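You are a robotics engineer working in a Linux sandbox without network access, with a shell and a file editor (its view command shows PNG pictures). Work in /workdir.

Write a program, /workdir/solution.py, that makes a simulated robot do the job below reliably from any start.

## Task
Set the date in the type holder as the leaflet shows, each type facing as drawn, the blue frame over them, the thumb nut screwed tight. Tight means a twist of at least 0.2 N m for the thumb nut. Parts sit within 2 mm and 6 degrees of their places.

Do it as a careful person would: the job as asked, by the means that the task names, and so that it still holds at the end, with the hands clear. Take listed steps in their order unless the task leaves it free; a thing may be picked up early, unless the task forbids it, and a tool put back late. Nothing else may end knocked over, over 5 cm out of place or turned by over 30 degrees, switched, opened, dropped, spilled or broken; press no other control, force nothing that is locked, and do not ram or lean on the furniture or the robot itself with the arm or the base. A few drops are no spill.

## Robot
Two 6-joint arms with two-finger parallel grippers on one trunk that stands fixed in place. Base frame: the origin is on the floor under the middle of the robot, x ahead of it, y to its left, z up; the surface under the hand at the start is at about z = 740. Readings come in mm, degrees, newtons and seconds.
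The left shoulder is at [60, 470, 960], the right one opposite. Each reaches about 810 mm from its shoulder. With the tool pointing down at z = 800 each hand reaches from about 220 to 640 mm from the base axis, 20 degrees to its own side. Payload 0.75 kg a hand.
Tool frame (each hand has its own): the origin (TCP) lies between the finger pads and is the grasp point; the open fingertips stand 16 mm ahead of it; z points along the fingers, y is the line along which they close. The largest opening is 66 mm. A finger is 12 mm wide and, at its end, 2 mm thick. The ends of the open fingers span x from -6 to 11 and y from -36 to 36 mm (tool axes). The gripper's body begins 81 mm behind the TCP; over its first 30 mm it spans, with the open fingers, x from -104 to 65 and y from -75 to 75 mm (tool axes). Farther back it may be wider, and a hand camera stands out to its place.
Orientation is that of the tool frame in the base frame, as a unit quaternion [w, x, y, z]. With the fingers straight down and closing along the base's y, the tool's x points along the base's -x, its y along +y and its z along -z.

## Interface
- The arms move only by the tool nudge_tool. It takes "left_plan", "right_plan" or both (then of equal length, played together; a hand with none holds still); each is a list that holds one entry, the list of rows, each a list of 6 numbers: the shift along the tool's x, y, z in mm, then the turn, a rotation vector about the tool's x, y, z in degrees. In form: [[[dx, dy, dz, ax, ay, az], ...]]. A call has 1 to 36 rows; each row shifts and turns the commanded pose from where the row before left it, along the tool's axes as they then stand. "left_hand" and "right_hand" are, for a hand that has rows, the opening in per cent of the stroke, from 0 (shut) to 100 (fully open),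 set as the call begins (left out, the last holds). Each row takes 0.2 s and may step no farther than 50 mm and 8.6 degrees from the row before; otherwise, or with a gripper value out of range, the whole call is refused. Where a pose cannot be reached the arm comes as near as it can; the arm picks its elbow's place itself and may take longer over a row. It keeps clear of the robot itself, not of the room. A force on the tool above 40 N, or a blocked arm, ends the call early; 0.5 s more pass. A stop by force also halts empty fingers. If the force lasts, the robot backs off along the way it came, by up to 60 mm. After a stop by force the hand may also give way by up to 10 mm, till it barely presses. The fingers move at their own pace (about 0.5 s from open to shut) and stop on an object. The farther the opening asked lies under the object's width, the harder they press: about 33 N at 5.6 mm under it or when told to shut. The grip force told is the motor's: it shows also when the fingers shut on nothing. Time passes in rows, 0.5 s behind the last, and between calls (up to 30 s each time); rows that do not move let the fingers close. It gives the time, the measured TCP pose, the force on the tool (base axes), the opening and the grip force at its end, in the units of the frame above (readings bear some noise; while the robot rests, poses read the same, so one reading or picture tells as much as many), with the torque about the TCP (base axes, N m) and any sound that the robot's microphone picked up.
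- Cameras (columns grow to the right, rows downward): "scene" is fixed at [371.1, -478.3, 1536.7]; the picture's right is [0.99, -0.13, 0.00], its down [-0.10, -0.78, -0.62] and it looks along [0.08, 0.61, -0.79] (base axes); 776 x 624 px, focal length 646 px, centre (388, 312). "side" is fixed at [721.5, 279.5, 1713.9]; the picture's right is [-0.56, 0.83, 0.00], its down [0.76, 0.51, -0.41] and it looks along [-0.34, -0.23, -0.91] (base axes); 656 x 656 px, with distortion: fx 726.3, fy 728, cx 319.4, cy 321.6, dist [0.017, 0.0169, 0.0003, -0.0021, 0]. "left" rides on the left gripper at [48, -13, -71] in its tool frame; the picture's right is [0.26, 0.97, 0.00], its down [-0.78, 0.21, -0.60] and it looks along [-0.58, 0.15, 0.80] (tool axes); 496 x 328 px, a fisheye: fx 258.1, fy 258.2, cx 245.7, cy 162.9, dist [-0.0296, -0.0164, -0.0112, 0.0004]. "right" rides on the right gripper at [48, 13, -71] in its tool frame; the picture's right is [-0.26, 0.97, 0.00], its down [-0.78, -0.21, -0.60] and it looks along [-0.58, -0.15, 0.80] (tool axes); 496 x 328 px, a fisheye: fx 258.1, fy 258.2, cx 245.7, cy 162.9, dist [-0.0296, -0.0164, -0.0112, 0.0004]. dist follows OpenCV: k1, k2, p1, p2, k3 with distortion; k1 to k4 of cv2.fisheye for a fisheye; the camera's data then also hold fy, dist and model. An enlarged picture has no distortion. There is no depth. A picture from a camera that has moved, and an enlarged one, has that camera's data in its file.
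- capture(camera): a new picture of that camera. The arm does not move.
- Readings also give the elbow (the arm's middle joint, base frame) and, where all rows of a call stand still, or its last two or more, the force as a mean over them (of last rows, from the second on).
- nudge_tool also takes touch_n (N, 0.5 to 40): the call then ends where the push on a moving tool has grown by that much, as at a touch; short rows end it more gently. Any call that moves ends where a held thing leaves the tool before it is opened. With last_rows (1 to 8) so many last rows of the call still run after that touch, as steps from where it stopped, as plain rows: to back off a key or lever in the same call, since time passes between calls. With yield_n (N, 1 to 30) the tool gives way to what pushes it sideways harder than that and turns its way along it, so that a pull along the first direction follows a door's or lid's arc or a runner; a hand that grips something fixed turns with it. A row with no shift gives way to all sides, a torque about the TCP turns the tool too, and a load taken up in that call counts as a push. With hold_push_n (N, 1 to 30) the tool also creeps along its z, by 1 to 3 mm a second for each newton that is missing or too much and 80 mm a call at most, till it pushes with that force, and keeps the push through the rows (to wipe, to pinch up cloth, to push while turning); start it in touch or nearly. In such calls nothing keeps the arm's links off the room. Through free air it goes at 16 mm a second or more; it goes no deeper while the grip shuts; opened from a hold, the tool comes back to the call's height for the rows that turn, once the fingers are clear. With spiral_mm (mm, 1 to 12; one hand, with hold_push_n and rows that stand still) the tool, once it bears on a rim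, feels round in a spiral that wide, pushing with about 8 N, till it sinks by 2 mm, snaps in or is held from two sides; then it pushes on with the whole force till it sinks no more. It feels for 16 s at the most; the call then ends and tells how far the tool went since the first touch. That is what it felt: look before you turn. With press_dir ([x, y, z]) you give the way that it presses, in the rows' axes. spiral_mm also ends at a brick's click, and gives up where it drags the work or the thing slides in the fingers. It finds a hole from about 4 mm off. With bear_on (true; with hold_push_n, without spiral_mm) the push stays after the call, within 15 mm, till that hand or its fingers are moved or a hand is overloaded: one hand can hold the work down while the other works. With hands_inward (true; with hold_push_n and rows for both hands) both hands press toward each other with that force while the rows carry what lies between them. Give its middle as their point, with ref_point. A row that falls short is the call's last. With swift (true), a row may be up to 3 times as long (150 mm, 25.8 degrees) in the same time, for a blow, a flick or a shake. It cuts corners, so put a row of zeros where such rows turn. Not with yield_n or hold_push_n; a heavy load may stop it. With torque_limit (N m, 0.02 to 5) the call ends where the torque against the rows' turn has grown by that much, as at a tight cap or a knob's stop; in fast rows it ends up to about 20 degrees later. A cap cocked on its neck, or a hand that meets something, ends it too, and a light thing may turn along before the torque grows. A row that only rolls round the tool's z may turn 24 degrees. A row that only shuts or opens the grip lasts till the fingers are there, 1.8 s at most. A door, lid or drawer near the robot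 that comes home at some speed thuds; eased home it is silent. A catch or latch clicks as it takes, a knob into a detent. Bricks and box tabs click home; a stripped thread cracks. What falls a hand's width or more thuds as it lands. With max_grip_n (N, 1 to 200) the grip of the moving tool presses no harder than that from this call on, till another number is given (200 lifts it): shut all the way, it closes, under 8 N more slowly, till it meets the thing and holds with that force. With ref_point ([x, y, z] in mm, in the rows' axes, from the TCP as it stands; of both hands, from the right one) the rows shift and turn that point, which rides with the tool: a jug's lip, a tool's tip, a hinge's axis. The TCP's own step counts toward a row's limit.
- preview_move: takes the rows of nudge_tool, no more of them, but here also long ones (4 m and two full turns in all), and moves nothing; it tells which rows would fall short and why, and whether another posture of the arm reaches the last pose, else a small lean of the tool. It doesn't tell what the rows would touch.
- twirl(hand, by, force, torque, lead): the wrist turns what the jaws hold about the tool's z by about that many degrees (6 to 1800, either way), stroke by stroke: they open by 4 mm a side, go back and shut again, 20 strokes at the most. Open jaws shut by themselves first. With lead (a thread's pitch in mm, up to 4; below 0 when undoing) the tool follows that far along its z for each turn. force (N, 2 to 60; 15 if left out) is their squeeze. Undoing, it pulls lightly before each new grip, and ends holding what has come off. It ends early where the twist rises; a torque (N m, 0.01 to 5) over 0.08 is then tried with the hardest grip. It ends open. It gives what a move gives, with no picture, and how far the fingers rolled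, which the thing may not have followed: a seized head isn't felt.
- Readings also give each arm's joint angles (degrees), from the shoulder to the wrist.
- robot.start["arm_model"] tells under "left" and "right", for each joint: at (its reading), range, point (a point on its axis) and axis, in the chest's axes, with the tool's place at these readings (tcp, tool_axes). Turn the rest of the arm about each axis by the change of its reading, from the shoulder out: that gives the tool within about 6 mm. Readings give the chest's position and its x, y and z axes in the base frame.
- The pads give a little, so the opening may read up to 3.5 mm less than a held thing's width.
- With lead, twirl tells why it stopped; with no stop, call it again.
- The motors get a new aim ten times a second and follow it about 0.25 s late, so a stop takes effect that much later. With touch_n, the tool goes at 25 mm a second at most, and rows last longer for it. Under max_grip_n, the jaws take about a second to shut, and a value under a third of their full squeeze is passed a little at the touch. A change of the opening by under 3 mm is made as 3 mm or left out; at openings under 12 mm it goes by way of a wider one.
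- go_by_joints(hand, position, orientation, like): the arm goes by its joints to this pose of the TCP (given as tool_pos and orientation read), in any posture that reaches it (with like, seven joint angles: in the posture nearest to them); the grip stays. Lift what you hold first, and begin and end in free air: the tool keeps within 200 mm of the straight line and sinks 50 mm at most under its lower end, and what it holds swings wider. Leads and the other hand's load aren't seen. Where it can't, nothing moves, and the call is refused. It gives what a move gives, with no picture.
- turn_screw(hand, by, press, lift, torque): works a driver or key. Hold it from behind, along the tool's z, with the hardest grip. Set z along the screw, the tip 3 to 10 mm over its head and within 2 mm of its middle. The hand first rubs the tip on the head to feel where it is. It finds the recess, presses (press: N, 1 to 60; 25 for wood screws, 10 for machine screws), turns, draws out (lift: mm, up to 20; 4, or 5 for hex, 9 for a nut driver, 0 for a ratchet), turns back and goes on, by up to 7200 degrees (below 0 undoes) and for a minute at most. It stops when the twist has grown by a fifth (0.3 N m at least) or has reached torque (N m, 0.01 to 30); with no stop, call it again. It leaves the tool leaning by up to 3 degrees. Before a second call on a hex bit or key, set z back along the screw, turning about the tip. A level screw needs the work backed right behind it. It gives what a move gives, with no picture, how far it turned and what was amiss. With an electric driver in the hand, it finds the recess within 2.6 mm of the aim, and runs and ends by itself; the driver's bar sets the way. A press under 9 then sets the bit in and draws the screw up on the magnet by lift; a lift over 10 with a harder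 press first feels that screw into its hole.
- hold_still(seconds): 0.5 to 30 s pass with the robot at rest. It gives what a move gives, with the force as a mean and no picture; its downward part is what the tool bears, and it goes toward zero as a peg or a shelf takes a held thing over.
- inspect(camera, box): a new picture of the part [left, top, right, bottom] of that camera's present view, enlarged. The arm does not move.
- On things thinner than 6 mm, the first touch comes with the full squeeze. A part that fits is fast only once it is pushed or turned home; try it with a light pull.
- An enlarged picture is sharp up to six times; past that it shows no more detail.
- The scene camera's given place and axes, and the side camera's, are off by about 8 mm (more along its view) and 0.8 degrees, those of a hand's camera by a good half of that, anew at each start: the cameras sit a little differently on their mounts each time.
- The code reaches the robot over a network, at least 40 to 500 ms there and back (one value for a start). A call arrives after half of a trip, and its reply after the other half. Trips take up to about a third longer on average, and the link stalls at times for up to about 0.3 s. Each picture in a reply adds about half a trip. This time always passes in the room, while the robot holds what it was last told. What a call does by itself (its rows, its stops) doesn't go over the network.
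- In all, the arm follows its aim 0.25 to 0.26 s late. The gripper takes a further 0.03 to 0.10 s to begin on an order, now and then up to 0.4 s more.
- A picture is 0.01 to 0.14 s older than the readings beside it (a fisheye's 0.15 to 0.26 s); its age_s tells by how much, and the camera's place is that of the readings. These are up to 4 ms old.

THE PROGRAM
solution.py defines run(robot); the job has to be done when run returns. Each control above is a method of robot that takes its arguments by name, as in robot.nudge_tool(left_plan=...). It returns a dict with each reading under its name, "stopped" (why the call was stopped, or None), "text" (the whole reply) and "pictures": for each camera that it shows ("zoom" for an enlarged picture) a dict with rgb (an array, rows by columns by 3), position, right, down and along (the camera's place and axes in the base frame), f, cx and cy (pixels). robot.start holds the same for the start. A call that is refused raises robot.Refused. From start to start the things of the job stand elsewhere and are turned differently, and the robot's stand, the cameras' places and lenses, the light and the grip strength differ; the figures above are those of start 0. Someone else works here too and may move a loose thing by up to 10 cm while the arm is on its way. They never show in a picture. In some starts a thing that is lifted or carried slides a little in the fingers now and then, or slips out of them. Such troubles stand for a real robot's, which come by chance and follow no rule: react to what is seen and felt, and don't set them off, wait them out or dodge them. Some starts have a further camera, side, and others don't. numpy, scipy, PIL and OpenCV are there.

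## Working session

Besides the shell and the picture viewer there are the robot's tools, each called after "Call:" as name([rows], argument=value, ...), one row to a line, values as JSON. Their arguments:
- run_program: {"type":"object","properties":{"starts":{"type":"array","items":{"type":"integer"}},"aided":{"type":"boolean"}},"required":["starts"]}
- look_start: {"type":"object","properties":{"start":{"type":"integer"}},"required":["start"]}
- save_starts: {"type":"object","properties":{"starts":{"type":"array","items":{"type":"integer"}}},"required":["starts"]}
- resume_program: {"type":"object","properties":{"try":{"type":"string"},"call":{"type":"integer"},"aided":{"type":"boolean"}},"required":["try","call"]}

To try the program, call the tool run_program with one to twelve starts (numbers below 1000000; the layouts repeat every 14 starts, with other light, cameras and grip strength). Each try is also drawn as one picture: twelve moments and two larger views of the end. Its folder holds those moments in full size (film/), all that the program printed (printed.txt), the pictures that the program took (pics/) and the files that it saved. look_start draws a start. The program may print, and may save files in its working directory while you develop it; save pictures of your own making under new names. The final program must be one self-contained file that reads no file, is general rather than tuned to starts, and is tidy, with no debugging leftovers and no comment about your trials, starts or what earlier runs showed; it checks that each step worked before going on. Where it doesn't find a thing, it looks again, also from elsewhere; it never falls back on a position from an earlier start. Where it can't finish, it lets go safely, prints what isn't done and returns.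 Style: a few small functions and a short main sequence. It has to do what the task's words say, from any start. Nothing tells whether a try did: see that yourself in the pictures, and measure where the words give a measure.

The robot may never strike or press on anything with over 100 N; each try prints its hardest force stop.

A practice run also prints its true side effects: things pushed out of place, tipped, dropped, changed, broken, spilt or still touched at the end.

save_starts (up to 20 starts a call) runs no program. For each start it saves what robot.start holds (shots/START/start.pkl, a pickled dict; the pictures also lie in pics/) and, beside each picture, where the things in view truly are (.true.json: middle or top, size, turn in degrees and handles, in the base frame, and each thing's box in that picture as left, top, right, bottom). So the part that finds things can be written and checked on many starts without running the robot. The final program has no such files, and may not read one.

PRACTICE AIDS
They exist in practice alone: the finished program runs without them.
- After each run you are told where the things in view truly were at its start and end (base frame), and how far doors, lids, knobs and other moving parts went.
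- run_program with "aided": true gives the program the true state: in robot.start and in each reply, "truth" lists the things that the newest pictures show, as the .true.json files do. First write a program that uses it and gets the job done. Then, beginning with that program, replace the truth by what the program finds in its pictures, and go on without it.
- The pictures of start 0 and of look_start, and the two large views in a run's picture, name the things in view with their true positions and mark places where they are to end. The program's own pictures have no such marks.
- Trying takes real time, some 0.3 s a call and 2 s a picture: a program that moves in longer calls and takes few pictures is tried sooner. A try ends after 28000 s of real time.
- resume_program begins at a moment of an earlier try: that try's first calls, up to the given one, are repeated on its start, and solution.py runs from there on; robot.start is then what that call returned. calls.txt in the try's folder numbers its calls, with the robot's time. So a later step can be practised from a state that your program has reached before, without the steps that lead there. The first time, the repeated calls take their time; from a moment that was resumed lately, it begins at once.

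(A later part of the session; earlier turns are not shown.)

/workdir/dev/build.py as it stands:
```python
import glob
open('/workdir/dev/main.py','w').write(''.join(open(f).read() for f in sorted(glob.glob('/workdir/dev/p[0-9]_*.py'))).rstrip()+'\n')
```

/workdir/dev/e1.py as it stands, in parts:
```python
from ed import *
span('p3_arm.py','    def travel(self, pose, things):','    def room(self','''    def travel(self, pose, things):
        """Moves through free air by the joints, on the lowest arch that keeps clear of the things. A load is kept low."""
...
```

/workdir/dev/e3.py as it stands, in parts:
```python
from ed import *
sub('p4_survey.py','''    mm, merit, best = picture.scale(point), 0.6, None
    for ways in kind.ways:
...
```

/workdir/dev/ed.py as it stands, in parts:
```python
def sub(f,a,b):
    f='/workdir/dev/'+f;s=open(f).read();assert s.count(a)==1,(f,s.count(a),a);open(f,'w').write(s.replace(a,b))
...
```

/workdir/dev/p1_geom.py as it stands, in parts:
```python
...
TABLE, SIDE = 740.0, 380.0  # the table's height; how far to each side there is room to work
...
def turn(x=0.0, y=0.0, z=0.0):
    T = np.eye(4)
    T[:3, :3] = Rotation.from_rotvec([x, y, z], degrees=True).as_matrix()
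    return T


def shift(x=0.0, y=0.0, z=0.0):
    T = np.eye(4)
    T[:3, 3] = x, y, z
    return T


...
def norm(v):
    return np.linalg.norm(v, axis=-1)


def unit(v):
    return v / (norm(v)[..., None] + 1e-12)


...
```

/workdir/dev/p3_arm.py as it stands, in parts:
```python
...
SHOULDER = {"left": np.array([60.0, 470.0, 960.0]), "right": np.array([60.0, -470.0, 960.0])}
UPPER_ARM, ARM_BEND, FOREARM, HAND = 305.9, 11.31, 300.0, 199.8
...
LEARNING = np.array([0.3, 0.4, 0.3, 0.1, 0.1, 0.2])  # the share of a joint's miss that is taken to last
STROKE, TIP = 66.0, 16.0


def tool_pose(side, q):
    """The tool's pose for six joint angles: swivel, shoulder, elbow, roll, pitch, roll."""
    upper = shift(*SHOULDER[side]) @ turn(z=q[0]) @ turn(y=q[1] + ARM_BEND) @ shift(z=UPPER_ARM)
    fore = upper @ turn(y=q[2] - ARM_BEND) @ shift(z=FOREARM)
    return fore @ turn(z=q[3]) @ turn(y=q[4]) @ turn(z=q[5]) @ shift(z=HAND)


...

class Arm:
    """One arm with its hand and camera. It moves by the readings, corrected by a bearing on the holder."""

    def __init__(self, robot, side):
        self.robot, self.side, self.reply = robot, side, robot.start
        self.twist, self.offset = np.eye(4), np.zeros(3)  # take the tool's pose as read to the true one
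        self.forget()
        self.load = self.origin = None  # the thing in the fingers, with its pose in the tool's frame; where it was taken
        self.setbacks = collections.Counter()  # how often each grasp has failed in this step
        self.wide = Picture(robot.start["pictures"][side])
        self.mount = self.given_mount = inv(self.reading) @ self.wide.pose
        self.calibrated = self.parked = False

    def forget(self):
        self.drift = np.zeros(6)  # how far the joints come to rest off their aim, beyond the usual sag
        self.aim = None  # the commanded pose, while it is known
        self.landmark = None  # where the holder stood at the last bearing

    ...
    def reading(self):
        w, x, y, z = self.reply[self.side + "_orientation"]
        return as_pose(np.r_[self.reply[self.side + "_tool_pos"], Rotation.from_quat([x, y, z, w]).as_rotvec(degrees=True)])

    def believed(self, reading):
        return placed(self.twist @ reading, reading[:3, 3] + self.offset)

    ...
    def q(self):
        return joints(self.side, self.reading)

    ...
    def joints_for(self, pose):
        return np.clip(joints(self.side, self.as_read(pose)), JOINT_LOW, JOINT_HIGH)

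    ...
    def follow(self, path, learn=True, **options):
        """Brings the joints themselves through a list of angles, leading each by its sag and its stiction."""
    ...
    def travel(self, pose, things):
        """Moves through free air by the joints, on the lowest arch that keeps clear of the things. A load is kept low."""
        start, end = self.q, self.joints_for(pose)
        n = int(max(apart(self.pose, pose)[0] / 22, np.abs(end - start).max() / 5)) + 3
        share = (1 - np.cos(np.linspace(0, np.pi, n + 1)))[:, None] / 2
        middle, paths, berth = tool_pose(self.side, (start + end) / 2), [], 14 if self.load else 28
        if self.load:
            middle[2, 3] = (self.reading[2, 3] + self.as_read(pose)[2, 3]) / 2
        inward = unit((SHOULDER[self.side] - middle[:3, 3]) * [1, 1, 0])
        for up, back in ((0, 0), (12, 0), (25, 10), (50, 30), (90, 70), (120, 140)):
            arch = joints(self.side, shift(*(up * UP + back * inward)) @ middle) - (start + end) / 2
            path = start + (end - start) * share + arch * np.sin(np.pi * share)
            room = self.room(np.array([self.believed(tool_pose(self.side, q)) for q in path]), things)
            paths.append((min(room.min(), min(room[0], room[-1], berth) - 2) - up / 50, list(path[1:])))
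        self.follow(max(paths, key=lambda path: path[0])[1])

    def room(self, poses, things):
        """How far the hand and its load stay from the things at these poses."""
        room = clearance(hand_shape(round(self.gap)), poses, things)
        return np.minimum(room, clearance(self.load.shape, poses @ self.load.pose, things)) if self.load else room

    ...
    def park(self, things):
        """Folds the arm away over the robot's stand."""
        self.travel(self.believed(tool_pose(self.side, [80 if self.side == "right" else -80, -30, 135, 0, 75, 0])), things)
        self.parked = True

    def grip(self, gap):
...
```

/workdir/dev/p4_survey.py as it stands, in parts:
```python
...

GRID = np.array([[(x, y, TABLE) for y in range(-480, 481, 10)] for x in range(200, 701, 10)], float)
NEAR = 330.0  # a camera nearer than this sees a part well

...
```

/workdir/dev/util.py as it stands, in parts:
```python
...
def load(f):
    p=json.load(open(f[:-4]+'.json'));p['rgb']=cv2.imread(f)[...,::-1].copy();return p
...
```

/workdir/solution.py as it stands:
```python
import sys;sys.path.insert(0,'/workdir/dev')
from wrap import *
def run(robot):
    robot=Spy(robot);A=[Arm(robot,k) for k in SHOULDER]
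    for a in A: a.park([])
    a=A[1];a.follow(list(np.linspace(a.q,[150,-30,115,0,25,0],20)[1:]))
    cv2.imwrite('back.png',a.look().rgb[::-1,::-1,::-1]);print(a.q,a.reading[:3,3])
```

```bash
cd /workdir/dev; cat ed.py; cat > e_park.py <<'EOF'
from ed import *
sub('p3_arm.py','''STROKE, TIP = 66.0, 16.0
''','''STROKE, TIP = 66.0, 16.0
FOLDED, STRETCHED = (-30, 135, 0, 75, 0), (30, 85, 0, 15, 0)  # two postures for parking, without the swivel
''')
sub('p3_arm.py','''class Arm:
''','''def hidden_share(side, q, eye):
    """How much of the table a parked arm hides from a camera."""
    hand = tool_pose(side, q)
    wrist = hand @ shift(z=-HAND)
    knots = [SHOULDER[side], (wrist @ turn(y=-q[4]) @ shift(z=-FOREARM))[:3, 3], wrist[:3, 3], hand[:3, 3]]
    links = np.vstack([np.linspace(a, b, 8) for a, b in zip(knots, knots[1:])])
    sights = unit(GRID[7:-4:2, 4:-4:2].reshape(-1, 1, 3) - eye)
    return (norm(np.cross(sights, links - eye)) < np.repeat([45, 65, 90], 8)).any(1).mean()


class Arm:
''')
sub('p3_arm.py','''        self.calibrated = self.parked = False
''','''        self.calibrated = self.parked = False
        inward, eye = 1 if side == "right" else -1, np.array(robot.start["pictures"]["scene"]["position"])
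        self.home = (80 * inward, *FOLDED)
        places = [self.home, (165 * inward, *STRETCHED), (-130 * inward, *STRETCHED)]
        self.berth = min(places, key=lambda q: hidden_share(side, q, eye) + 0.03 * places.index(q))
''')
sub('p3_arm.py','''        start, end = self.q, self.joints_for(pose)
        n = int(max(apart''','''        if self.reading[0, 3] < 0:
            self.swing_round(self.home)
        start, end = self.q, self.joints_for(pose)
        n = int(max(apart''')
sub('p3_arm.py','''        middle, paths, berth = tool_pose(self.side, (start + end) / 2), [], 14 if self.load else 28''','''        middle, paths, margin = tool_pose(self.side, (start + end) / 2), [], 14 if self.load else 28''')
sub('p3_arm.py','''min(room[0], room[-1], berth)''','''min(room[0], room[-1], margin)''')
sub('p3_arm.py','''        """Folds the arm away over the robot's stand."""
        self.travel(self.believed(tool_pose(self.side, [80 if self.side == "right" else -80, -30, 135, 0, 75, 0])), things)
        self.parked = True
''','''        """Folds the arm away over the robot's stand, and swings it back if it would block the scene camera's view there."""
        self.travel(self.believed(tool_pose(self.side, self.home)), things)
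        if self.berth != self.home:
            self.swing_round(self.berth)
        self.parked = True

    def swing_round(self, q):
        """Goes from one parking posture to another, with the arm folded while it swivels."""
        knots = np.array([self.q, (self.q[0], *FOLDED), (q[0], *FOLDED), q])
        self.follow([step for a, b in zip(knots, knots[1:])
                     for step in np.linspace(a, b, int(np.abs(b - a).max() / 5) + 2)[1:]], learn=False)
''')
sub('p4_survey.py','''GRID = np.array([[(x, y, TABLE) for y in range(-480, 481, 10)] for x in range(200, 701, 10)], float)
''','')
EOF
./py e_park.py; grep -n "^TABLE\|^SIDE\|^UP" p[0-9]_*.py; sed -n 1,40p p1_geom.py
```

```text
def sub(f,a,b):
    f='/workdir/dev/'+f;s=open(f).read();assert s.count(a)==1,(f,s.count(a),a);open(f,'w').write(s.replace(a,b))
def span(f,a,b,new):
    """replace from a up to (not including) b; b=None: to the end"""
    f='/workdir/dev/'+f;s=open(f).read();assert s.count(a)==1,(f,s.count(a),a);i=s.index(a);j=len(s) if b is None else s.index(b,i)
    open(f,'w').write(s[:i]+new+s[j:])
p1_geom.py:18:TABLE, SIDE = 740.0, 380.0  # the table's height; how far to each side there is room to work
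p1_geom.py:19:UP = np.array([0.0, 0.0, 1.0])
p3_arm.py:4:UPPER_ARM, ARM_BEND, FOREARM, HAND = 305.9, 11.31, 300.0, 199.8
p5_plan.py:70:UPRIGHT, LEANING, UPTURNED = ([s * tilt for tilt in range(least, most + 1, 10) for s in (1, -1)[:1 + bool(tilt)]]
"""Sets the date 27.12 K in the type holder, lays the blue frame over it and tightens the thumb nut.

Lengths are in mm and angles in degrees; poses are 4 x 4 matrices in the base frame. The fixed cameras
find the parts roughly. Each grasp and each fit is steered by the hand's camera, which matches the
parts' edges to the shapes below. Parts that lie badly or far away are first set down in a better place.
"""
import collections
import contextlib
import functools
import itertools
from typing import NamedTuple

import cv2
import numpy as np
from scipy.spatial import ConvexHull
from scipy.spatial.transform import Rotation

TABLE, SIDE = 740.0, 380.0  # the table's height; how far to each side there is room to work
UP = np.array([0.0, 0.0, 1.0])
# The leaflet's types in the order of its steps: the glyph and its pocket's place along the holder.
DATE = (("2", 44.5), ("7", 26.0), ("1", -1.05), ("2", -19.6), ("K", -44.6))
POCKET_FLOOR, FRAME_SEAT, NUT_SEAT, NUT_START, STUD_TOP, STUD_X = 12.0, 25.0, 30.0, 37.7, 41.3, 88.0
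PITCH = 1.25
TIGHT, ENOUGH = 0.38, 0.24  # the twist in N m that the nut is given if the grip holds; the least that counts


class Failed(Exception):
    """A step did not work; the message says which."""


# ---------------------------------------------------------------- poses

def turn(x=0.0, y=0.0, z=0.0):
    T = np.eye(4)
    T[:3, :3] = Rotation.from_rotvec([x, y, z], degrees=True).as_matrix()
    return T


def shift(x=0.0, y=0.0, z=0.0):
    T = np.eye(4)
```

```bash
cd /workdir/dev; cat > e2.py <<'EOF'
from ed import *
sub('p1_geom.py','''UP = np.array([0.0, 0.0, 1.0])
''','''GRID = np.array([[(x, y, TABLE) for y in range(-480, 481, 10)] for x in range(200, 701, 10)], float)
UP = np.array([0.0, 0.0, 1.0])
''')
EOF
./py e2.py; python3 build.py; cat > t15.py <<'EOF'
from s0 import *
seen={}
for f in sorted(glob.glob('/workdir/runs/*_start*/pics/000_scene.json')+glob.glob('/workdir/shots/*/pics/000_scene.json')):
    s=int(f.split('start')[1].split('/')[0]) if 'runs' in f else int(f.split('/')[3])
    seen.setdefault(s,np.array(json.load(open(f))['position']))
print(len(seen))
for s,eye in sorted(seen.items()):
    for side,k in (('left',-1),('right',1)):
        P=[(80*k,*FOLDED),(165*k,*STRETCHED),(-130*k,*STRETCHED)]
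        h=[hidden_share(side,q,eye) for q in P]
        if h[0]>0.01: print(s,eye.round(),side,np.round(h,2),np.argmin(np.add(h,[0,.03,.06])))
EOF
./py t15.py; cp wrapper_solution.py ../solution.py; cat ../solution.py
```

```text
133
5 [ -84. -143. 1476.] right [0.1 0.  0. ] 1
65 [ 114.  687. 1414.] left [0. 0. 0.] 0
73 [  29.  424. 1625.] left [0.1 0.  0. ] 1
104 [-247. 1029. 1556.] left [0.6 0.  0. ] 1
115 [-168. -930. 2217.] right [0.1 0.  0. ] 1
122 [-220.  514. 1922.] left [0.2 0.  0. ] 1
129 [ -22. -679. 1936.] right [0. 0. 0.] 0
132 [ -16. 1131. 1588.] left [0.1 0.  0. ] 1
146 [  42.  553. 1652.] left [0. 0. 0.] 1
157 [  -7. -810. 1847.] right [0. 0. 0.] 0
164 [-270.  415. 1414.] left [0.5 0.1 0. ] 2
171 [-191. -987. 1535.] right [0.6 0.  0. ] 1
import sys;sys.path.insert(0,'/workdir/dev')
from wrap import *
def run(robot):
    main.run(Spy(robot))
```

Call:
run_program(starts=[164,171,104,122,5])

```text
start 164: the program ran to its end; ended at 1102 s after 498 calls; force stops 0; side effects: none; picture: runs/062_start164/film.png
truly, at the start (base frame, mm): type holder middle [418.0, 161.0, 761.0], turned -179.0 degrees; figure one type middle [410.0, -216.0, 755.0], turned -26.0 degrees; letter kay type middle [611.0, -264.0, 755.0], turned 32.0 degrees; figure two type middle [391.0, 65.0, 755.0], turned 106.0 degrees; figure seven type middle [474.0, -290.0, 755.0], turned -112.0 degrees; figure two type middle [289.0, -66.0, 755.0], turned -143.0 degrees; blue clamp frame middle [536.0, 398.0, 758.0], turned -77.0 degrees; thumb nut middle [440.0, 47.0, 746.0], turned -106.0 degrees; figure five type middle [476.0, -76.0, 763.0], turned -90.0 degrees; type board middle [505.0, -145.0, 744.0], turned -90.0 degrees; figure three type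 middle [534.0, -145.0, 763.0], turned -90.0 degrees; date type leaflet middle [743.0, 38.0, 873.0], turned -72.0 degrees
truly, at the end (base frame, mm): type holder middle [417.0, 173.0, 761.0], turned 172.0 degrees; figure one type middle [386.0, 177.0, 767.0], turned 172.0 degrees; letter kay type middle [429.0, 171.0, 767.0], turned 173.0 degrees; figure two type middle [341.0, 183.0, 767.0], turned 172.0 degrees; figure seven type middle [359.0, 180.0, 767.0], turned 172.0 degrees; figure two type middle [404.0, 174.0, 767.0], turned 173.0 degrees; blue clamp frame middle [385.0, 176.0, 768.0], turned -8.0 degrees; thumb nut middle [297.0, 189.0, 776.0], turned 4.0 degrees
The date is set, the frame is on and the nut is tight.

start 171: the program ran to its end; ended at 1218 s after 545 calls; force stops 0; side effects: none; picture: runs/062_start171/film.png
truly, at the start (base frame, mm): type holder middle [338.0, 169.0, 761.0], turned 61.0 degrees; figure one type middle [621.0, -396.0, 755.0], turned -112.0 degrees; letter kay type middle [419.0, -416.0, 755.0], turned -76.0 degrees; figure two type middle [391.0, -262.0, 755.0], turned -138.0 degrees; figure seven type middle [554.0, -157.0, 755.0], turned -73.0 degrees; figure two type middle [454.0, -370.0, 763.0], turned -28.0 degrees; blue clamp frame middle [576.0, 237.0, 758.0], turned -100.0 degrees; thumb nut middle [508.0, -12.0, 746.0], turned 127.0 degrees; frame rest middle [576.0, 237.0, 748.0], turned -100.0 degrees; figure five type middle [456.0, -220.0, 763.0], turned -84.0 degrees; blue dosing cup middle [515.0, 470.0, 758.0], turned -90.0 degrees; figure three type middle [521.0, -282.0, 763.0], turned -84.0 degrees; type board middle [492.0, -285.0, 744.0], turned -84.0 degrees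; blue dosing cup middle [440.0, 515.0, 758.0], turned -90.0 degrees; steel hopper middle [625.0, 450.0, 786.0], turned -90.0 degrees; blue dosing cup middle [440.0, 590.0, 758.0], turned -90.0 degrees
truly, at the end (base frame, mm): type holder middle [329.0, 174.0, 761.0], turned 69.0 degrees; figure one type middle [340.0, 204.0, 767.0], turned 70.0 degrees; letter kay type middle [324.0, 163.0, 767.0], turned 70.0 degrees; figure two type middle [355.0, 246.0, 767.0], turned 69.0 degrees; figure seven type middle [349.0, 229.0, 767.0], turned 70.0 degrees; figure two type middle [333.0, 187.0, 767.0], turned 69.0 degrees; blue clamp frame middle [340.0, 205.0, 768.0], turned -110.0 degrees; thumb nut middle [371.0, 287.0, 776.0], turned 83.0 degrees
The date is set, the frame is on and the nut is tight.

start 104: the program ran to its end; ended at 1154 s after 568 calls; force stops 0; side effects: none; picture: runs/062_start104/film.png
truly, at the start (base frame, mm): type holder middle [417.0, 153.0, 761.0], turned -178.0 degrees; figure one type middle [438.0, 33.0, 755.0], turned -66.0 degrees; letter kay type middle [297.0, -36.0, 755.0], turned -87.0 degrees; figure two type middle [616.0, -165.0, 755.0], turned -132.0 degrees; figure seven type middle [336.0, -131.0, 755.0], turned -86.0 degrees; figure two type middle [553.0, 19.0, 755.0], turned 106.0 degrees; blue clamp frame middle [440.0, 383.0, 758.0], turned -96.0 degrees; thumb nut middle [512.0, 89.0, 746.0], turned 104.0 degrees; figure five type middle [476.0, -126.0, 763.0], turned -90.0 degrees; type board middle [505.0, -195.0, 744.0], turned -90.0 degrees; figure three type middle [534.0, -195.0, 763.0], turned -90.0 degrees; frame rest middle [440.0, 383.0, 748.0], turned -96.0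 degrees
truly, at the end (base frame, mm): type holder middle [417.0, 159.0, 761.0], turned 177.0 degrees; figure one type middle [386.0, 161.0, 767.0], turned 177.0 degrees; letter kay type middle [429.0, 159.0, 767.0], turned 177.0 degrees; figure two type middle [340.0, 162.0, 767.0], turned 178.0 degrees; figure seven type middle [359.0, 162.0, 767.0], turned 178.0 degrees; figure two type middle [404.0, 160.0, 767.0], turned 177.0 degrees; blue clamp frame middle [384.0, 160.0, 768.0], turned -2.0 degrees; thumb nut middle [297.0, 164.0, 776.0], turned -77.0 degrees
Setback: a part is not where it was.
The date is set, the frame is on and the nut is tight.

start 122: the program ran to its end; ended at 1364 s after 580 calls; force stops 0; side effects: none; picture: runs/062_start122/film.png
truly, at the start (base frame, mm): type holder middle [418.0, 161.0, 761.0], turned -179.0 degrees; figure one type middle [410.0, -216.0, 755.0], turned -26.0 degrees; letter kay type middle [611.0, -264.0, 755.0], turned 32.0 degrees; figure two type middle [391.0, 65.0, 755.0], turned 106.0 degrees; figure seven type middle [474.0, -290.0, 755.0], turned -112.0 degrees; figure two type middle [289.0, -66.0, 755.0], turned -143.0 degrees; blue clamp frame middle [536.0, 398.0, 758.0], turned -77.0 degrees; thumb nut middle [440.0, 47.0, 746.0], turned -106.0 degrees; figure five type middle [476.0, -76.0, 763.0], turned -90.0 degrees; type board middle [505.0, -145.0, 744.0], turned -90.0 degrees; figure three type middle [534.0, -145.0, 763.0], turned -90.0 degrees; frame rest middle [536.0, 398.0, 748.0], turned -77.0 degrees
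truly, at the end (base frame, mm): type holder middle [416.0, 172.0, 761.0], turned 173.0 degrees; figure one type middle [385.0, 176.0, 767.0], turned 173.0 degrees; letter kay type middle [428.0, 170.0, 767.0], turned 173.0 degrees; figure two type middle [340.0, 181.0, 767.0], turned 173.0 degrees; figure seven type middle [358.0, 180.0, 767.0], turned 173.0 degrees; figure two type middle [403.0, 173.0, 767.0], turned 174.0 degrees; blue clamp frame middle [384.0, 176.0, 768.0], turned -7.0 degrees; thumb nut middle [297.0, 187.0, 776.0], turned -1.0 degrees
Setback: a part is not where it was.
Setback: the part does not sit in its seat.
The date is set, the frame is on and the nut is tight.

start 5: the program ran to its end; ended at 1118 s after 500 calls; force stops 0; side effects: none; picture: runs/062_start5/film.png
truly, at the start (base frame, mm): type holder middle [485.0, 165.0, 761.0], turned -89.0 degrees; figure one type middle [610.0, 65.0, 755.0], turned 35.0 degrees; letter kay type middle [458.0, -165.0, 755.0], turned -150.0 degrees; figure two type middle [345.0, -30.0, 755.0], turned -138.0 degrees; figure seven type middle [562.0, 134.0, 755.0], turned 158.0 degrees; figure two type middle [647.0, -184.0, 755.0], turned 3.0 degrees; blue clamp frame middle [582.0, 358.0, 758.0], turned -104.0 degrees; thumb nut middle [382.0, 151.0, 746.0], turned 63.0 degrees; frame rest middle [582.0, 358.0, 748.0], turned -104.0 degrees; figure five type middle [526.0, -76.0, 763.0], turned -90.0 degrees; type board middle [555.0, -145.0, 744.0], turned -90.0 degrees; figure three type middle [584.0, -145.0, 763.0], turned -90.0 degrees; blue dosing cup middle [565.0, 620.0, 758.0], turned -90.0 degrees; steel hopper middle [675.0, 600.0, 786.0], turned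 -90.0 degrees; blue dosing cup middle [490.0, 665.0, 758.0], turned -90.0 degrees; date type leaflet middle [807.0, 155.0, 873.0], turned -108.0 degrees
truly, at the end (base frame, mm): type holder middle [455.0, 191.0, 761.0], turned -100.0 degrees; figure one type middle [450.0, 160.0, 767.0], turned -99.0 degrees; letter kay type middle [457.0, 203.0, 767.0], turned -100.0 degrees; figure two type middle [442.0, 115.0, 767.0], turned -99.0 degrees; figure seven type middle [445.0, 133.0, 767.0], turned -99.0 degrees; figure two type middle [453.0, 178.0, 767.0], turned -100.0 degrees; blue clamp frame middle [450.0, 158.0, 768.0], turned 81.0 degrees; thumb nut middle [435.0, 72.0, 776.0], turned -92.0 degrees
The date is set, the frame is on and the nut is tight.
```

View /workdir/runs/062_start164/film.png

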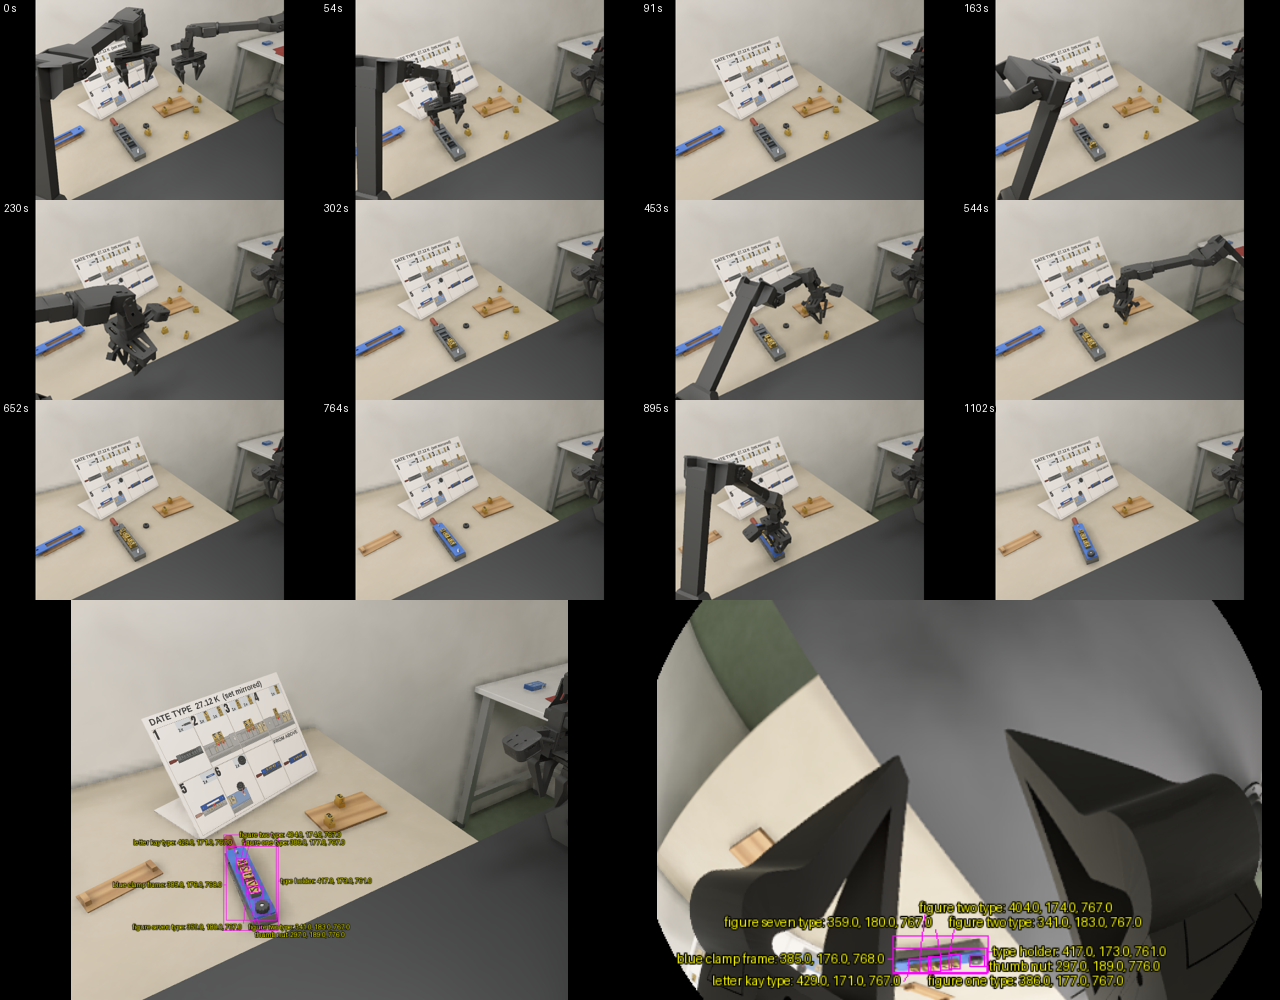

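```bash
cd /workdir; cat dev/final.py; python3 dev/final.py; wc solution.py; cp solution.py v_final_062.py; sed -n 1,520p solution.py
```

```text
"""writes the self-contained solution: main.py without the notes"""
import re,subprocess
subprocess.run(['python3','/workdir/dev/build.py'])
s=''.join(l for l in open('/workdir/dev/main.py') if not re.match(r'\s*note\(',l))
assert 'note(' not in s
compile(s,'s','exec');open('/workdir/solution.py','w').write(s)
 1705 11499 86052 solution.py
"""Sets the date 27.12 K in the type holder, lays the blue frame over it and tightens the thumb nut.

Lengths are in mm and angles in degrees; poses are 4 x 4 matrices in the base frame. The fixed cameras
find the parts roughly. Each grasp and each fit is steered by the hand's camera, which matches the
parts' edges to the shapes below. Parts that lie badly or far away are first set down in a better place.
"""
import collections
import contextlib
import functools
import itertools
from typing import NamedTuple

import cv2
import numpy as np
from scipy.spatial import ConvexHull
from scipy.spatial.transform import Rotation

TABLE, SIDE = 740.0, 380.0  # the table's height; how far to each side there is room to work
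GRID = np.array([[(x, y, TABLE) for y in range(-480, 481, 10)] for x in range(200, 701, 10)], float)
UP = np.array([0.0, 0.0, 1.0])
# The leaflet's types in the order of its steps: the glyph and its pocket's place along the holder.
DATE = (("2", 44.5), ("7", 26.0), ("1", -1.05), ("2", -19.6), ("K", -44.6))
POCKET_FLOOR, FRAME_SEAT, NUT_SEAT, NUT_START, STUD_TOP, STUD_X = 12.0, 25.0, 30.0, 37.7, 41.3, 88.0
PITCH = 1.25
TIGHT, ENOUGH = 0.38, 0.24  # the twist in N m that the nut is given if the grip holds; the least that counts


class Failed(Exception):
    """A step did not work; the message says which."""


# ---------------------------------------------------------------- poses

def turn(x=0.0, y=0.0, z=0.0):
    T = np.eye(4)
    T[:3, :3] = Rotation.from_rotvec([x, y, z], degrees=True).as_matrix()
    return T


def shift(x=0.0, y=0.0, z=0.0):
    T = np.eye(4)
    T[:3, 3] = x, y, z
    return T


def as_pose(v):
    return shift(*v[:3]) @ turn(*v[3:])


def as_vector(T):
    return np.r_[T[:3, 3], Rotation.from_matrix(T[:3, :3]).as_rotvec(degrees=True)]


def carry(T, points):
    """Points (n x 3) moved by a pose, or by each of many poses."""
    return np.asarray(points, float) @ np.swapaxes(T[..., :3, :3], -1, -2) + T[..., None, :3, 3]


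def placed(T, point):
    """The pose T with its origin put at a point."""
    return shift(*(point - T[:3, 3])) @ T


def about(point, rotation):
    """A turn about a point."""
    return shift(*point) @ rotation @ shift(*-point)


def swing(a, b):
    """The shortest turn that takes direction a to direction b."""
    axis = np.cross(a, b)
    return turn(*unit(axis) * np.degrees(np.arctan2(norm(axis), np.dot(a, b))))


def levelled(T, point):
    """The pose turned about a point till the axis nearest to the vertical is vertical."""
    axis = max(np.vstack([T[:3, :3].T, -T[:3, :3].T]), key=lambda way: way[2])
    return about(point, swing(axis, UP)) @ T


def apart(A, B):
    """The distance and the angle between two poses."""
    v = as_vector(inv(A) @ B)
    return norm(v[:3]), norm(v[3:])


def norm(v):
    return np.linalg.norm(v, axis=-1)


def unit(v):
    return v / (norm(v)[..., None] + 1e-12)


inv = np.linalg.inv


# ---------------------------------------------------------------- shapes of the things

def line(*points):
    return list(zip(points, points[1:]))


def rectangle(x0, x1, y0, y1, z):
    return line((x0, y0, z), (x1, y0, z), (x1, y1, z), (x0, y1, z), (x0, y0, z))


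def box_edges(x0, x1, y0, y1, z0, z1):
    posts = [((x, y, z0), (x, y, z1)) for x in (x0, x1) for y in (y0, y1)]
    return rectangle(x0, x1, y0, y1, z0) + rectangle(x0, x1, y0, y1, z1) + posts


def box(x0, x1, y0, y1, z0, z1):
    return np.array(list(itertools.product((x0, x1), (y0, y1), (z0, z1))), float)


def arc(x, y, radius, start=0, end=360, steps=16):
    angles = np.radians(np.linspace(start, end, steps + 1))
    return list(zip(x + radius * np.cos(angles), y + radius * np.sin(angles)))


def ring(x, z, radius, steps=16):
    return [(u, v, z) for u, v in arc(x, 0, radius, steps=steps)]


def along(edges, spacing):
    """Points along straight edges, and the edges' directions there."""
    points, ways = [], []
    for a, b in np.array(edges, float):
        n = max(1, round(norm(b - a) / spacing))
        points += [a + (b - a) * (k + 0.5) / n for k in range(n)]
        ways += [unit(b - a)] * n
    return np.array(points), np.array(ways)


class Shape:
    """Edges that show in pictures, round rods whose outline shows, and convex solids that hide both."""

    def __init__(self, edges, solids, spacing, rods=(), twins=(np.eye(4),)):
        self.points, self.ways = along(edges, spacing)
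        self.edges, self.spacing, self.rods, self.twins = np.array(edges, float), spacing, rods, twins
        self.solids = [np.array(s, float) for s in solids]
        self.faces = [np.unique(ConvexHull(s).equations.round(5), axis=0) for s in self.solids]
        self.corners = np.vstack(self.solids)
        self.low, self.high = self.corners.min(0), self.corners.max(0)
        self.middle, self.radius = (self.low + self.high) / 2, norm(self.high - self.low) / 2
        struts = {tuple(sorted(map(tuple, s[list(pair)]))) for s in self.solids for face in ConvexHull(s).simplices
                  for pair in itertools.combinations(face, 2)}
        self.skin = np.unique(np.vstack([self.corners, along(list(struts), 14 if self.radius < 200 else 100)[0]]), axis=0)

    def distance(self, points):
        """Roughly how far points lie outside the solids."""
        return np.min([(points @ faces[:, :3].T + faces[:, 3]).max(-1) for faces in self.faces], axis=0)

    def hides(self, points, eye):
        hidden = np.zeros(len(points), bool)
        for faces in self.faces:
            start = points @ faces[:, :3].T + faces[:, 3] + 0.25
            slope = (eye - points) @ faces[:, :3].T + 1e-9
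            enter = np.where(slope < 0, -start / slope, 0).max(1)
            leave = np.where(slope > 0, -start / slope, 1).min(1)
            hidden |= np.maximum(enter, 0) < np.minimum(leave, 1)
        return hidden

    def seen_from(self, eye):
        """Points on the edges that show from a place, and the edges' directions there."""
        points, ways = self.points, self.ways
        for a, b, radius in self.rods:
            a, b = np.array(a, float), np.array(b, float)
            side = unit(np.cross(b - a, eye - a)) * radius
            p, w = along([(a + side, b + side), (a - side, b - side)], self.spacing)
            points, ways = np.vstack([points, p]), np.vstack([ways, w])
        shown = ~self.hides(points, eye)
        return points[shown], ways[shown]


def bulk(*solids):
    """A shape that only takes up room."""
    return Shape([((0, 0, 0), (0, 0, 1))], solids, 1.0)


def holder_shape():
    """The handle points along -x and the front, with the label, faces -y."""
    dot = (10.3, 14.55, -8.9, -4.2, 20.9, 40.6)
    edges = box_edges(*dot) + box_edges(-104, 104, -24.1, 24.1, 0, 24.5)[8:] + rectangle(-104, 104, -24.1, 24.1, 0)
    solids = [box(*dot), box(-104, 104, -24.1, 24.1, 0, POCKET_FLOOR - 2.5), box(-169, -112, -7, 7, 5, 20)]
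    for s in (1, -1):
        edges += rectangle(72.4 * s, 104 * s, -24.1, 24.1, 24.5)
        edges += [((-72.4, y * s, 21), (72.4, y * s, 21)) for y in (16, 24.1)]
        solids += [box(72.4 * s, 104 * s, -24.1, 24.1, 0, 24.5), box(-72.4, 72.4, 16 * s, 24.1 * s, 0, 21)]
    for x0, x1 in ((-71, -54.4), (-34.85, -29.35), (8.7, 16.2), (54.3, 71)):
        edges += rectangle(x0, x1, -14.55, 14.55, 20.9)
        solids.append(box(x0, x1, -14.55, 14.55, 0, 20.9))
    edges += line(*ring(STUD_X, STUD_TOP, 3.1, 10)) + line(*ring(-STUD_X, 36.2, 2.1, 8))
    solids += [box(85.5, 90.5, -2.5, 2.5, 24, 41), box(-90.5, -85.5, -2.5, 2.5, 24, 35)]
    rods = [((STUD_X, 0, 26), (STUD_X, 0, 39), 4), ((-STUD_X, 0, 26), (-STUD_X, 0, 32), 4),
            ((-120, 0, 12.7), (-160, 0, 12.7), 10.55)]
    return Shape(edges, solids, 2.5, rods)


def type_shape():
    foot, head = (-8, 8, -14, 14, 0, 12.7), (-7.85, 7.85, -9.95, 9.95, 12.7, 28.9)
    return Shape(box_edges(*foot) + box_edges(*head)[4:], [box(*foot), box(*head[:4], 12, 28.9)], 1.5)


def frame_shape():
    edges = []
    for z, s in itertools.product((0, 5), (1, -1)):
        edges += [((-98, 21 * s, z), (98, 21 * s, z)), ((104 * s, -15, z), (104 * s, 15, z)),
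                  ((-55, 11.1 * s, z), (55, 11.1 * s, z)), ((55 * s, -11.1, z), (55 * s, 11.1, z))]
    edges += line(*ring(STUD_X, 5, 4.6, 12)) + line(*ring(-STUD_X, 5, 4.6, 12))
    solids = [b for s in (1, -1) for b in (box(55 * s, 104 * s, -21, 21, 0, 5), box(-104, 104, 11.1 * s, 21 * s, 0, 5))]
    return Shape(edges, solids, 2.5, twins=(np.eye(4), turn(z=180)))


def nut_shape():
    angles = np.radians(np.arange(0, 361, 5))
    radii, edges = 14 - 1.3 * np.abs(np.cos(6 * angles)) ** 1.5, []
    for rim, face in ((1, 0), (11, 12)):
        edges += line(*[(r * np.cos(a), r * np.sin(a), rim) for r, a in zip(radii, angles)]) + line(*ring(0, face, 4.25, 20))
    twins = [turn(z=z) for z in range(0, 360, 30)]
    return Shape(edges, [ring(0, 0, 12.9, 12) + ring(0, 12, 12.9, 12)], 1.2, [((0, 0, 2), (0, 0, 10), 13.8)], twins)


def wooden_shape(*blocks):
    """The solids are a little lower than the blocks, as the fingertips may come down to them."""
    edges = [edge for block in blocks for edge in box_edges(*block)]
    return Shape(edges, [box(*block[:4], -6, block[5] - 2.5) for block in blocks], 4)


def leaflet_shape():
    """A sheet that leans back over its foot; its front faces -y."""
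    sheet = [(-210, -96.5, 1), (210, -96.5, 1), (210, 56.5, 265), (-210, 56.5, 265)]
    return Shape(line(*sheet, sheet[0]), [sheet + [(-210, 96.5, 0), (210, 96.5, 0)]], 6)


@functools.cache
def finger_shape(gap):
    """Both fingers in the tool's frame, with the edges of their outline as the hand's camera sees it."""
    edges, solids = [], []
    for s in (1, -1):
        def at(x, y, z):
            return x, s * (gap / 2 + y), z
        edges += line(at(-16.9, 3.86, -24), at(-3, 0, 16), at(6.95, 0, 16)) + line(at(6.95, 1.76, 16), at(13.05, 15.05, -14))
        solids.append([at(-3, 0, 16), at(6.95, 0, 16), at(-3, 1.76, 16), at(6.95, 1.76, 16),
                       at(-23, 5.5, -42), at(30, 5.5, -42), at(-13, 27.5, -42), at(18.8, 27.5, -42)])
    return Shape(edges, solids, 1.0)


@functools.cache
def hand_shape(gap):
    """The fingers, their carriers and the body."""
    carriers = [box(-32, 32, s * gap / 2, s * (gap / 2 + 44), -81, -42) for s in (1, -1)]
    return bulk(*finger_shape(gap).solids, *carriers, *BODY.solids)


HOLDER, TYPE, FRAME, NUT = holder_shape(), type_shape(), frame_shape(), nut_shape()
BOARD, LEAFLET = wooden_shape((-90, 90, -55, 55, 0, 8)), leaflet_shape()
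REST = wooden_shape((-80, 80, -30, 30, 0, 4), (-75, -65, -15, 15, 4, 16), (65, 75, -15, 15, 4, 16))
BODY = bulk(box(28, 70, -36, 36, -110, -62), box(-108, 60, -78, 78, -200, -78))  # the hand's camera and the gripper's body
UNKNOWN = bulk(box(-60, 60, -60, 60, 0, 100))  # the room that is left round a thing not made out

# The middle lines of the mirrored glyphs on a type's face.
GLYPHS = {
    "1": [[(3, 4), (-0.8, 7), (-0.8, -7)]],
    "2": [arc(0, 3.3, 4, 10, 215) + [(4.1, -7.1), (-4.1, -7.1)]],
    "3": [arc(0, 3.6, 3.5, 30, 270) + arc(0, -3.3, 3.8, 90, 325)],
    "5": [[(-4, 7.1), (3.3, 7.1)] + arc(0.3, -2.8, 4.3, 40, 320)],
    "7": [[(4, 7.1), (-4.4, 7.1), (1, -6.9)]],
    "K": [[(3.9, 7), (3.9, -7.1)], [(3.9, -1.6), (-4.4, 6.8)], [(0.8, 1), (-4.4, -7.1)]],
}


class Thing:
    def __init__(self, shape, pose, glyph=None):
        self.shape, self.pose, self.glyph = shape, pose, glyph
        self.doubted = False  # whether a hand's camera should have a look at it first

    @property
    def middle(self):
        return carry(self.pose, [self.shape.middle])[0]

    def hides(self, points, eye):
        back = inv(self.pose)
        return self.shape.hides(carry(back, points), carry(back, [eye])[0])


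class Step(NamedTuple):
    name: str
    shape: Shape
    glyph: str
    seat: np.ndarray  # the part's pose in the holder's frame; the nut's where the thread begins


STEPS = [Step("type " + glyph, TYPE, glyph, shift(x, 0, POCKET_FLOOR)) for glyph, x in DATE]
STEPS += [Step("frame", FRAME, None, shift(z=FRAME_SEAT)), Step("thumb nut", NUT, None, shift(STUD_X, 0, NUT_START))]
STAND = Thing(bulk(box(-300, 208, -700, 700, 0, 840)), np.eye(4))  # the robot's own
OTHER_KIT = Thing(bulk(box(0, 400, 0, 200, 0, 84)), shift(350, SIDE, TABLE))  # where another job's parts may stand


@functools.cache
def assembly(done):
    """The holder with the parts of that many steps in it."""
    parts = [(HOLDER, np.eye(4))] + [(step.shape, step.seat) for step in STEPS[:done]]
    edges = np.vstack([carry(pose, shape.edges) for shape, pose in parts])
    return Shape(edges, [carry(pose, solid) for shape, pose in parts for solid in shape.solids], 2.0, HOLDER.rods)


def clearance(shape, poses, things, floor=TABLE):
    """Roughly how far a shape at each of these poses stays from the things and above the floor, up to 30 mm."""
    least = np.minimum(carry(poses, shape.corners)[..., 2].min(1) - floor + 2.5, 30)
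    for thing in [STAND, *things]:
        relative = inv(thing.pose) @ poses
        near = shape.distance(carry(inv(relative), [thing.shape.middle])[:, 0]) < thing.shape.radius + least
        if near.any():
            ours = thing.shape.distance(carry(relative[near], shape.skin)).min(1)
            theirs = shape.distance(carry(inv(relative[near]), thing.shape.skin)).min(1)
            least[near] = np.min([least[near], ours, theirs], axis=0)
    return least


# ---------------------------------------------------------------- pictures

class Picture:
    """A picture with its camera's pose (x to the right, y down, z along the view)."""

    def __init__(self, data, pose=None):
        self.rgb, self.f = data["rgb"], float(data["f"])
        self.focal = np.array([self.f, data.get("fy", self.f)])
        self.centre = np.array([data["cx"], data["cy"]]) - 0.5
        self.size = np.array(self.rgb.shape[1::-1])
        self.fisheye, self.dist = data.get("model") == "fisheye", np.array(data.get("dist", np.zeros(5)), float)
        if pose is None:
            axes = Rotation.from_matrix(np.array([data["right"], data["down"], data["along"]]).T)
            pose = as_pose(np.r_[data["position"], axes.as_rotvec(degrees=True)])
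        self.pose = pose
        self.tone = cv2.GaussianBlur(np.sqrt(self.rgb.astype(np.float32) * 255), (0, 0), 0.8)

    @property
    def eye(self):
        return self.pose[:3, 3]

    def pixels(self, points):
        X = (points - self.eye) @ self.pose[:3, :3]
        side, k = norm(X[..., :2]) + 1e-9, self.dist
        if self.fisheye:
            a = np.minimum(np.arctan2(side, X[..., 2]), 1.3)
            r = a * (1 + k[0] * a ** 2 + k[1] * a ** 4 + k[2] * a ** 6 + k[3] * a ** 8)
        else:
            r = np.minimum(side / np.maximum(X[..., 2], 1e-3), 5)
            r = r * (1 + k[0] * np.minimum(r, 1) ** 2 + k[1] * np.minimum(r, 1) ** 4)
        return X[..., :2] * (r / side)[..., None] * self.focal + self.centre

    def ray(self, pixel):
        way = unit(np.r_[(pixel - self.centre) / self.focal, 1])
        for _ in range(30):
            miss = (pixel - self.pixels(self.eye + self.pose[:3, :3] @ way)) / self.focal
            way = unit(way + np.r_[miss, 0] * 0.8)
        return self.pose[:3, :3] @ way

    def on_level(self, pixel, z):
        ray = self.ray(pixel)
        return self.eye + ray * (z - self.eye[2]) / min(ray[2], -1e-3)

    def shows(self, pixels, border=4):
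        return ((pixels > border) & (pixels < self.size - border - 1)).all(-1)

    def scale(self, point):
        """Pixels for each mm at a point."""
        return self.f / norm(point - self.eye)


def sample(image, pixels):
    """The image's values at an array (rows x columns x 2) of pixels."""
    pixels = pixels.astype(np.float32)
    return cv2.remap(image, pixels[..., 0], pixels[..., 1], cv2.INTER_CUBIC, borderMode=cv2.BORDER_REPLICATE)


def outline(picture, shape, pose, blockers=()):
    """The shape's edge points that should show in the picture, their pixels and the edges' normals there."""
    points, ways = shape.seen_from(carry(inv(pose), [picture.eye])[0])
    world = carry(pose, points)
    pixels = picture.pixels(world)
    tangent = picture.pixels(world + 0.1 * ways @ pose[:3, :3].T) - pixels
    keep = picture.shows(pixels) & (norm(tangent) > 0.015 * picture.scale(world))
    for thing in blockers:
        keep[keep] = ~thing.hides(world[keep], picture.eye)
    return points[keep], pixels[keep], unit(tangent[keep])[:, ::-1] * [-1, 1]


def nearest_edges(picture, pixels, normals, reach):
    """How far along each normal the picture has a clear edge (nan for none)."""
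    step = max(0.5, reach / 16)
    offsets = np.arange(-reach - step, reach + 1.5 * step, step)
    lines = pixels[:, None] + offsets[:, None] * normals[:, None]
    profile = sum(sample(picture.tone, lines + k * normals[:, None, ::-1] * [-1, 1]) for k in (-1.5, 0, 1.5)) / 3
    slope = norm(profile[:, 2:] - profile[:, :-2]) / (2 * step)
    before, peak, after, offsets = slope[:, :-2], slope[:, 1:-1], slope[:, 2:], offsets[2:-2]
    merit = np.sqrt(peak) * np.exp(-1.5 * (offsets / reach) ** 2) * ((peak >= before) & (peak > after) & (peak > 2.5))
    best = np.arange(len(pixels)), merit.argmax(1)
    fine = (before - after)[best] / (2 * np.minimum((before - 2 * peak + after)[best], -1e-6))
    return np.where(merit[best] > 0, offsets[best[1]] + step * np.clip(fine, -1, 1), np.nan)


# How far the six numbers of a pose may be off: as they like, with the tilt known, with the whole turn known.
FREE, LEVEL, PARALLEL = (30, 30, 30, 10, 10, 10), (30, 30, 30, 0.04, 0.04, 10), (30, 30, 30, 0.3, 0.3, 0.3)
NUDGES = np.array([as_pose(v) for v in 0.01 * np.eye(6)])


def fit_edges(picture, shape, pose, blockers, reach, trust=FREE, prior=None):
    """Moves the shape till its edges lie on those of the picture, searching that many pixels wide at first.

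    The trust is put in the prior pose, or else the given one. Returns the pose and the share of the edges found.
    """
    first, prior, stiff = pose, pose if prior is None else prior, 1 / np.square(trust)
    for width in np.r_[np.geomspace(reach, 2.5, 6), 2.0, 2.0]:
        points, pixels, normals = outline(picture, shape, pose, blockers)
        if len(points) < 20:
            return first, 0.0
        miss = nearest_edges(picture, pixels, normals, width)
        J = ((picture.pixels(carry(pose @ NUDGES, points)) - pixels) * normals).sum(2).T[np.isfinite(miss)] / 0.01
        miss, step = miss[np.isfinite(miss)], np.zeros(6)
        for _ in range(6):
            weighted = J.T / (1 + ((miss - J @ step) / (0.25 * width)) ** 2)
            step = np.linalg.solve(weighted @ J + np.diag(stiff), weighted @ miss - stiff * as_vector(inv(prior) @ pose))
        pose = pose @ as_pose(step)
    return pose, np.sum(np.abs(miss - J @ step) < 1.3) / len(points)


def edge_maps(picture, shrink, pad):
    """For each of eight directions, where the shrunken picture has an edge across it."""
    small = cv2.resize(picture.tone, None, fx=1 / shrink, fy=1 / shrink, interpolation=cv2.INTER_AREA)
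    gx, gy = cv2.Sobel(small, -1, 1, 0) / 8, cv2.Sobel(small, -1, 0, 1) / 8
    maps = []
    for a in np.arange(8) * np.pi / 8:
        across, slant = norm(gx * np.cos(a) + gy * np.sin(a)), norm(gy * np.cos(a) - gx * np.sin(a))
        edge = np.clip(across - 2 * slant, 0, 8).astype(np.float32)
        maps.append(np.pad(cv2.GaussianBlur(edge, (0, 0), 1.2) - cv2.GaussianBlur(edge, (0, 0), 6), pad))
    return np.array(maps)


def slide_onto_edges(picture, shape, poses, span, blockers=(), keep=3, grain=0.6):
    """Slides each pose up to span mm across the view; returns those that then match the picture's edges best."""
    middle = carry(poses[0], [shape.middle])[0]
    shrink = float(np.clip(picture.scale(middle) * grain, 1, 8))
    n = int(span * picture.scale(middle) / shrink) + 1
    maps, ranked = edge_maps(picture, shrink, n), []
    for pose in poses:
        points, pixels, normals = (a[::2] for a in outline(picture, shape, pose, blockers))
        if len(points) < 10:
            continue
        bins = np.round(np.arctan2(normals[:, 1], normals[:, 0]) * 8 / np.pi).astype(int) % 8
        cells = np.minimum(((pixels + 0.5) / shrink).astype(int), np.array(maps.shape[:0:-1]) - 2 * n - 1)
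        score = sum(maps[k, v:v + 2 * n + 1, u:u + 2 * n + 1] for k, (u, v) in zip(bins, cells))
        v, u = np.unravel_index(score.argmax(), score.shape)
        ranked.append((score[v, u] / np.sqrt(len(points)), pose, points, pixels + shrink * np.array([u - n, v - n])))
    ranked.sort(key=lambda entry: -entry[0])
    return [pose_for_pixels(picture, *entry[1:]) for entry in ranked[:keep]], shrink


def pose_for_pixels(picture, pose, points, pixels):
    """The pose near the given one that puts the points at those pixels."""
    for _ in range(3):
        now = picture.pixels(carry(pose, points))
        J = (picture.pixels(carry(pose @ NUDGES, points)) - now).reshape(6, -1).T / 0.01
        pose = pose @ as_pose(np.linalg.solve(J.T @ J + np.diag([0.01] * 3 + [5.0] * 3), J.T @ (pixels - now).ravel()))
    return pose


def fits(picture, shape, poses, span, blockers=(), keep=3, grain=0.6, trust=FREE, prior=None):
    """Poses near these that fit the picture, each with the share of its edges that were found, the best first."""
    starts, shrink = slide_onto_edges(picture, shape, poses, span, blockers, keep, grain)
    results = [fit_edges(picture, shape, start, blockers, 3 * shrink + 2, trust, prior) for start in starts]
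    return sorted(results, key=lambda fit: -fit[1]) or [(poses[0], 0.0)]


def locate(picture, shape, pose, span, blockers, trust=FREE):
    """Finds a resting shape within about span mm and a few degrees of a pose; returns as fit_edges does."""
    anchor = [np.vstack([outline(picture, shape, pose)[0], shape.middle]).mean(0)]
    middle = carry(pose, anchor)[0]

    def change(fit):
        return np.r_[carry(fit[0], anchor)[0] - middle, as_vector(fit[0] @ inv(pose))[3:]]

    twists = range(-8, 9, 2) if shape.radius > 50 else (-10, 0, 10)
    poses = [shift(*unit(middle - picture.eye) * depth) @ about(middle, turn(z=a)) @ pose
             for depth in np.linspace(-0.7, 0.7, 5) * span for a in twists]
    found, places = fits(picture, shape, poses, span, blockers, 3 if span < 10 else 6, trust=trust, prior=pose), []
    for step in map(change, found[:] if span >= 10 else ()):  # a long slide distorts the view, so it only points the way
        place = picture.on_level(picture.pixels(middle + step[:3]), middle[2])
        if len(places) < 3 and all(norm(place - other) > 6 for other in places):
            places.append(place)
            guess = shift(*place - middle) @ about(middle, turn(z=step[5])) @ pose
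            found.append(locate(picture, shape, guess, 9, blockers, trust))
    return max(found, key=lambda fit: fit[1] - np.sum(np.square(change(fit) / (120, 120, 40, 25, 25, 80))))


def glyph_template(strokes):
    image = np.zeros((76, 56), np.float32)
    cv2.polylines(image, [np.round(np.array(s) * 4 + [27.5, 37.5]).astype(np.int32) for s in strokes], False, 1.0, 10)
    return cv2.GaussianBlur(image, (0, 0), 1.5)


TEMPLATES = {glyph: glyph_template(strokes) for glyph, strokes in GLYPHS.items()}


def read_glyph(picture, pose, blockers=()):
    """The glyph on a type (None if it can't be read), and its pose turned so that the glyph stands along +y."""
    x, y = np.meshgrid((np.arange(56) - 27.5) / 4, (np.arange(76) - 37.5) / 4)
    face = carry(pose, np.c_[x.ravel(), y.ravel(), np.full(x.size, 29.8)])
    pixels = picture.pixels(face)
    if unit(picture.eye - face.mean(0)) @ pose[:3, 2] < 0.3 or not picture.shows(pixels, 0).all():
        return None, pose
    shown = np.ones(x.size, bool)
    for thing in blockers:
        shown &= ~thing.hides(face, picture.eye)
    if shown.mean() < 0.7:
        return None, pose
    dark = -sample(picture.tone[..., 0], pixels.reshape(76, 56, 2)).ravel()[shown]
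    matches = sorted(((np.corrcoef(dark, template.ravel()[::way][shown])[0, 1], glyph, way)
```

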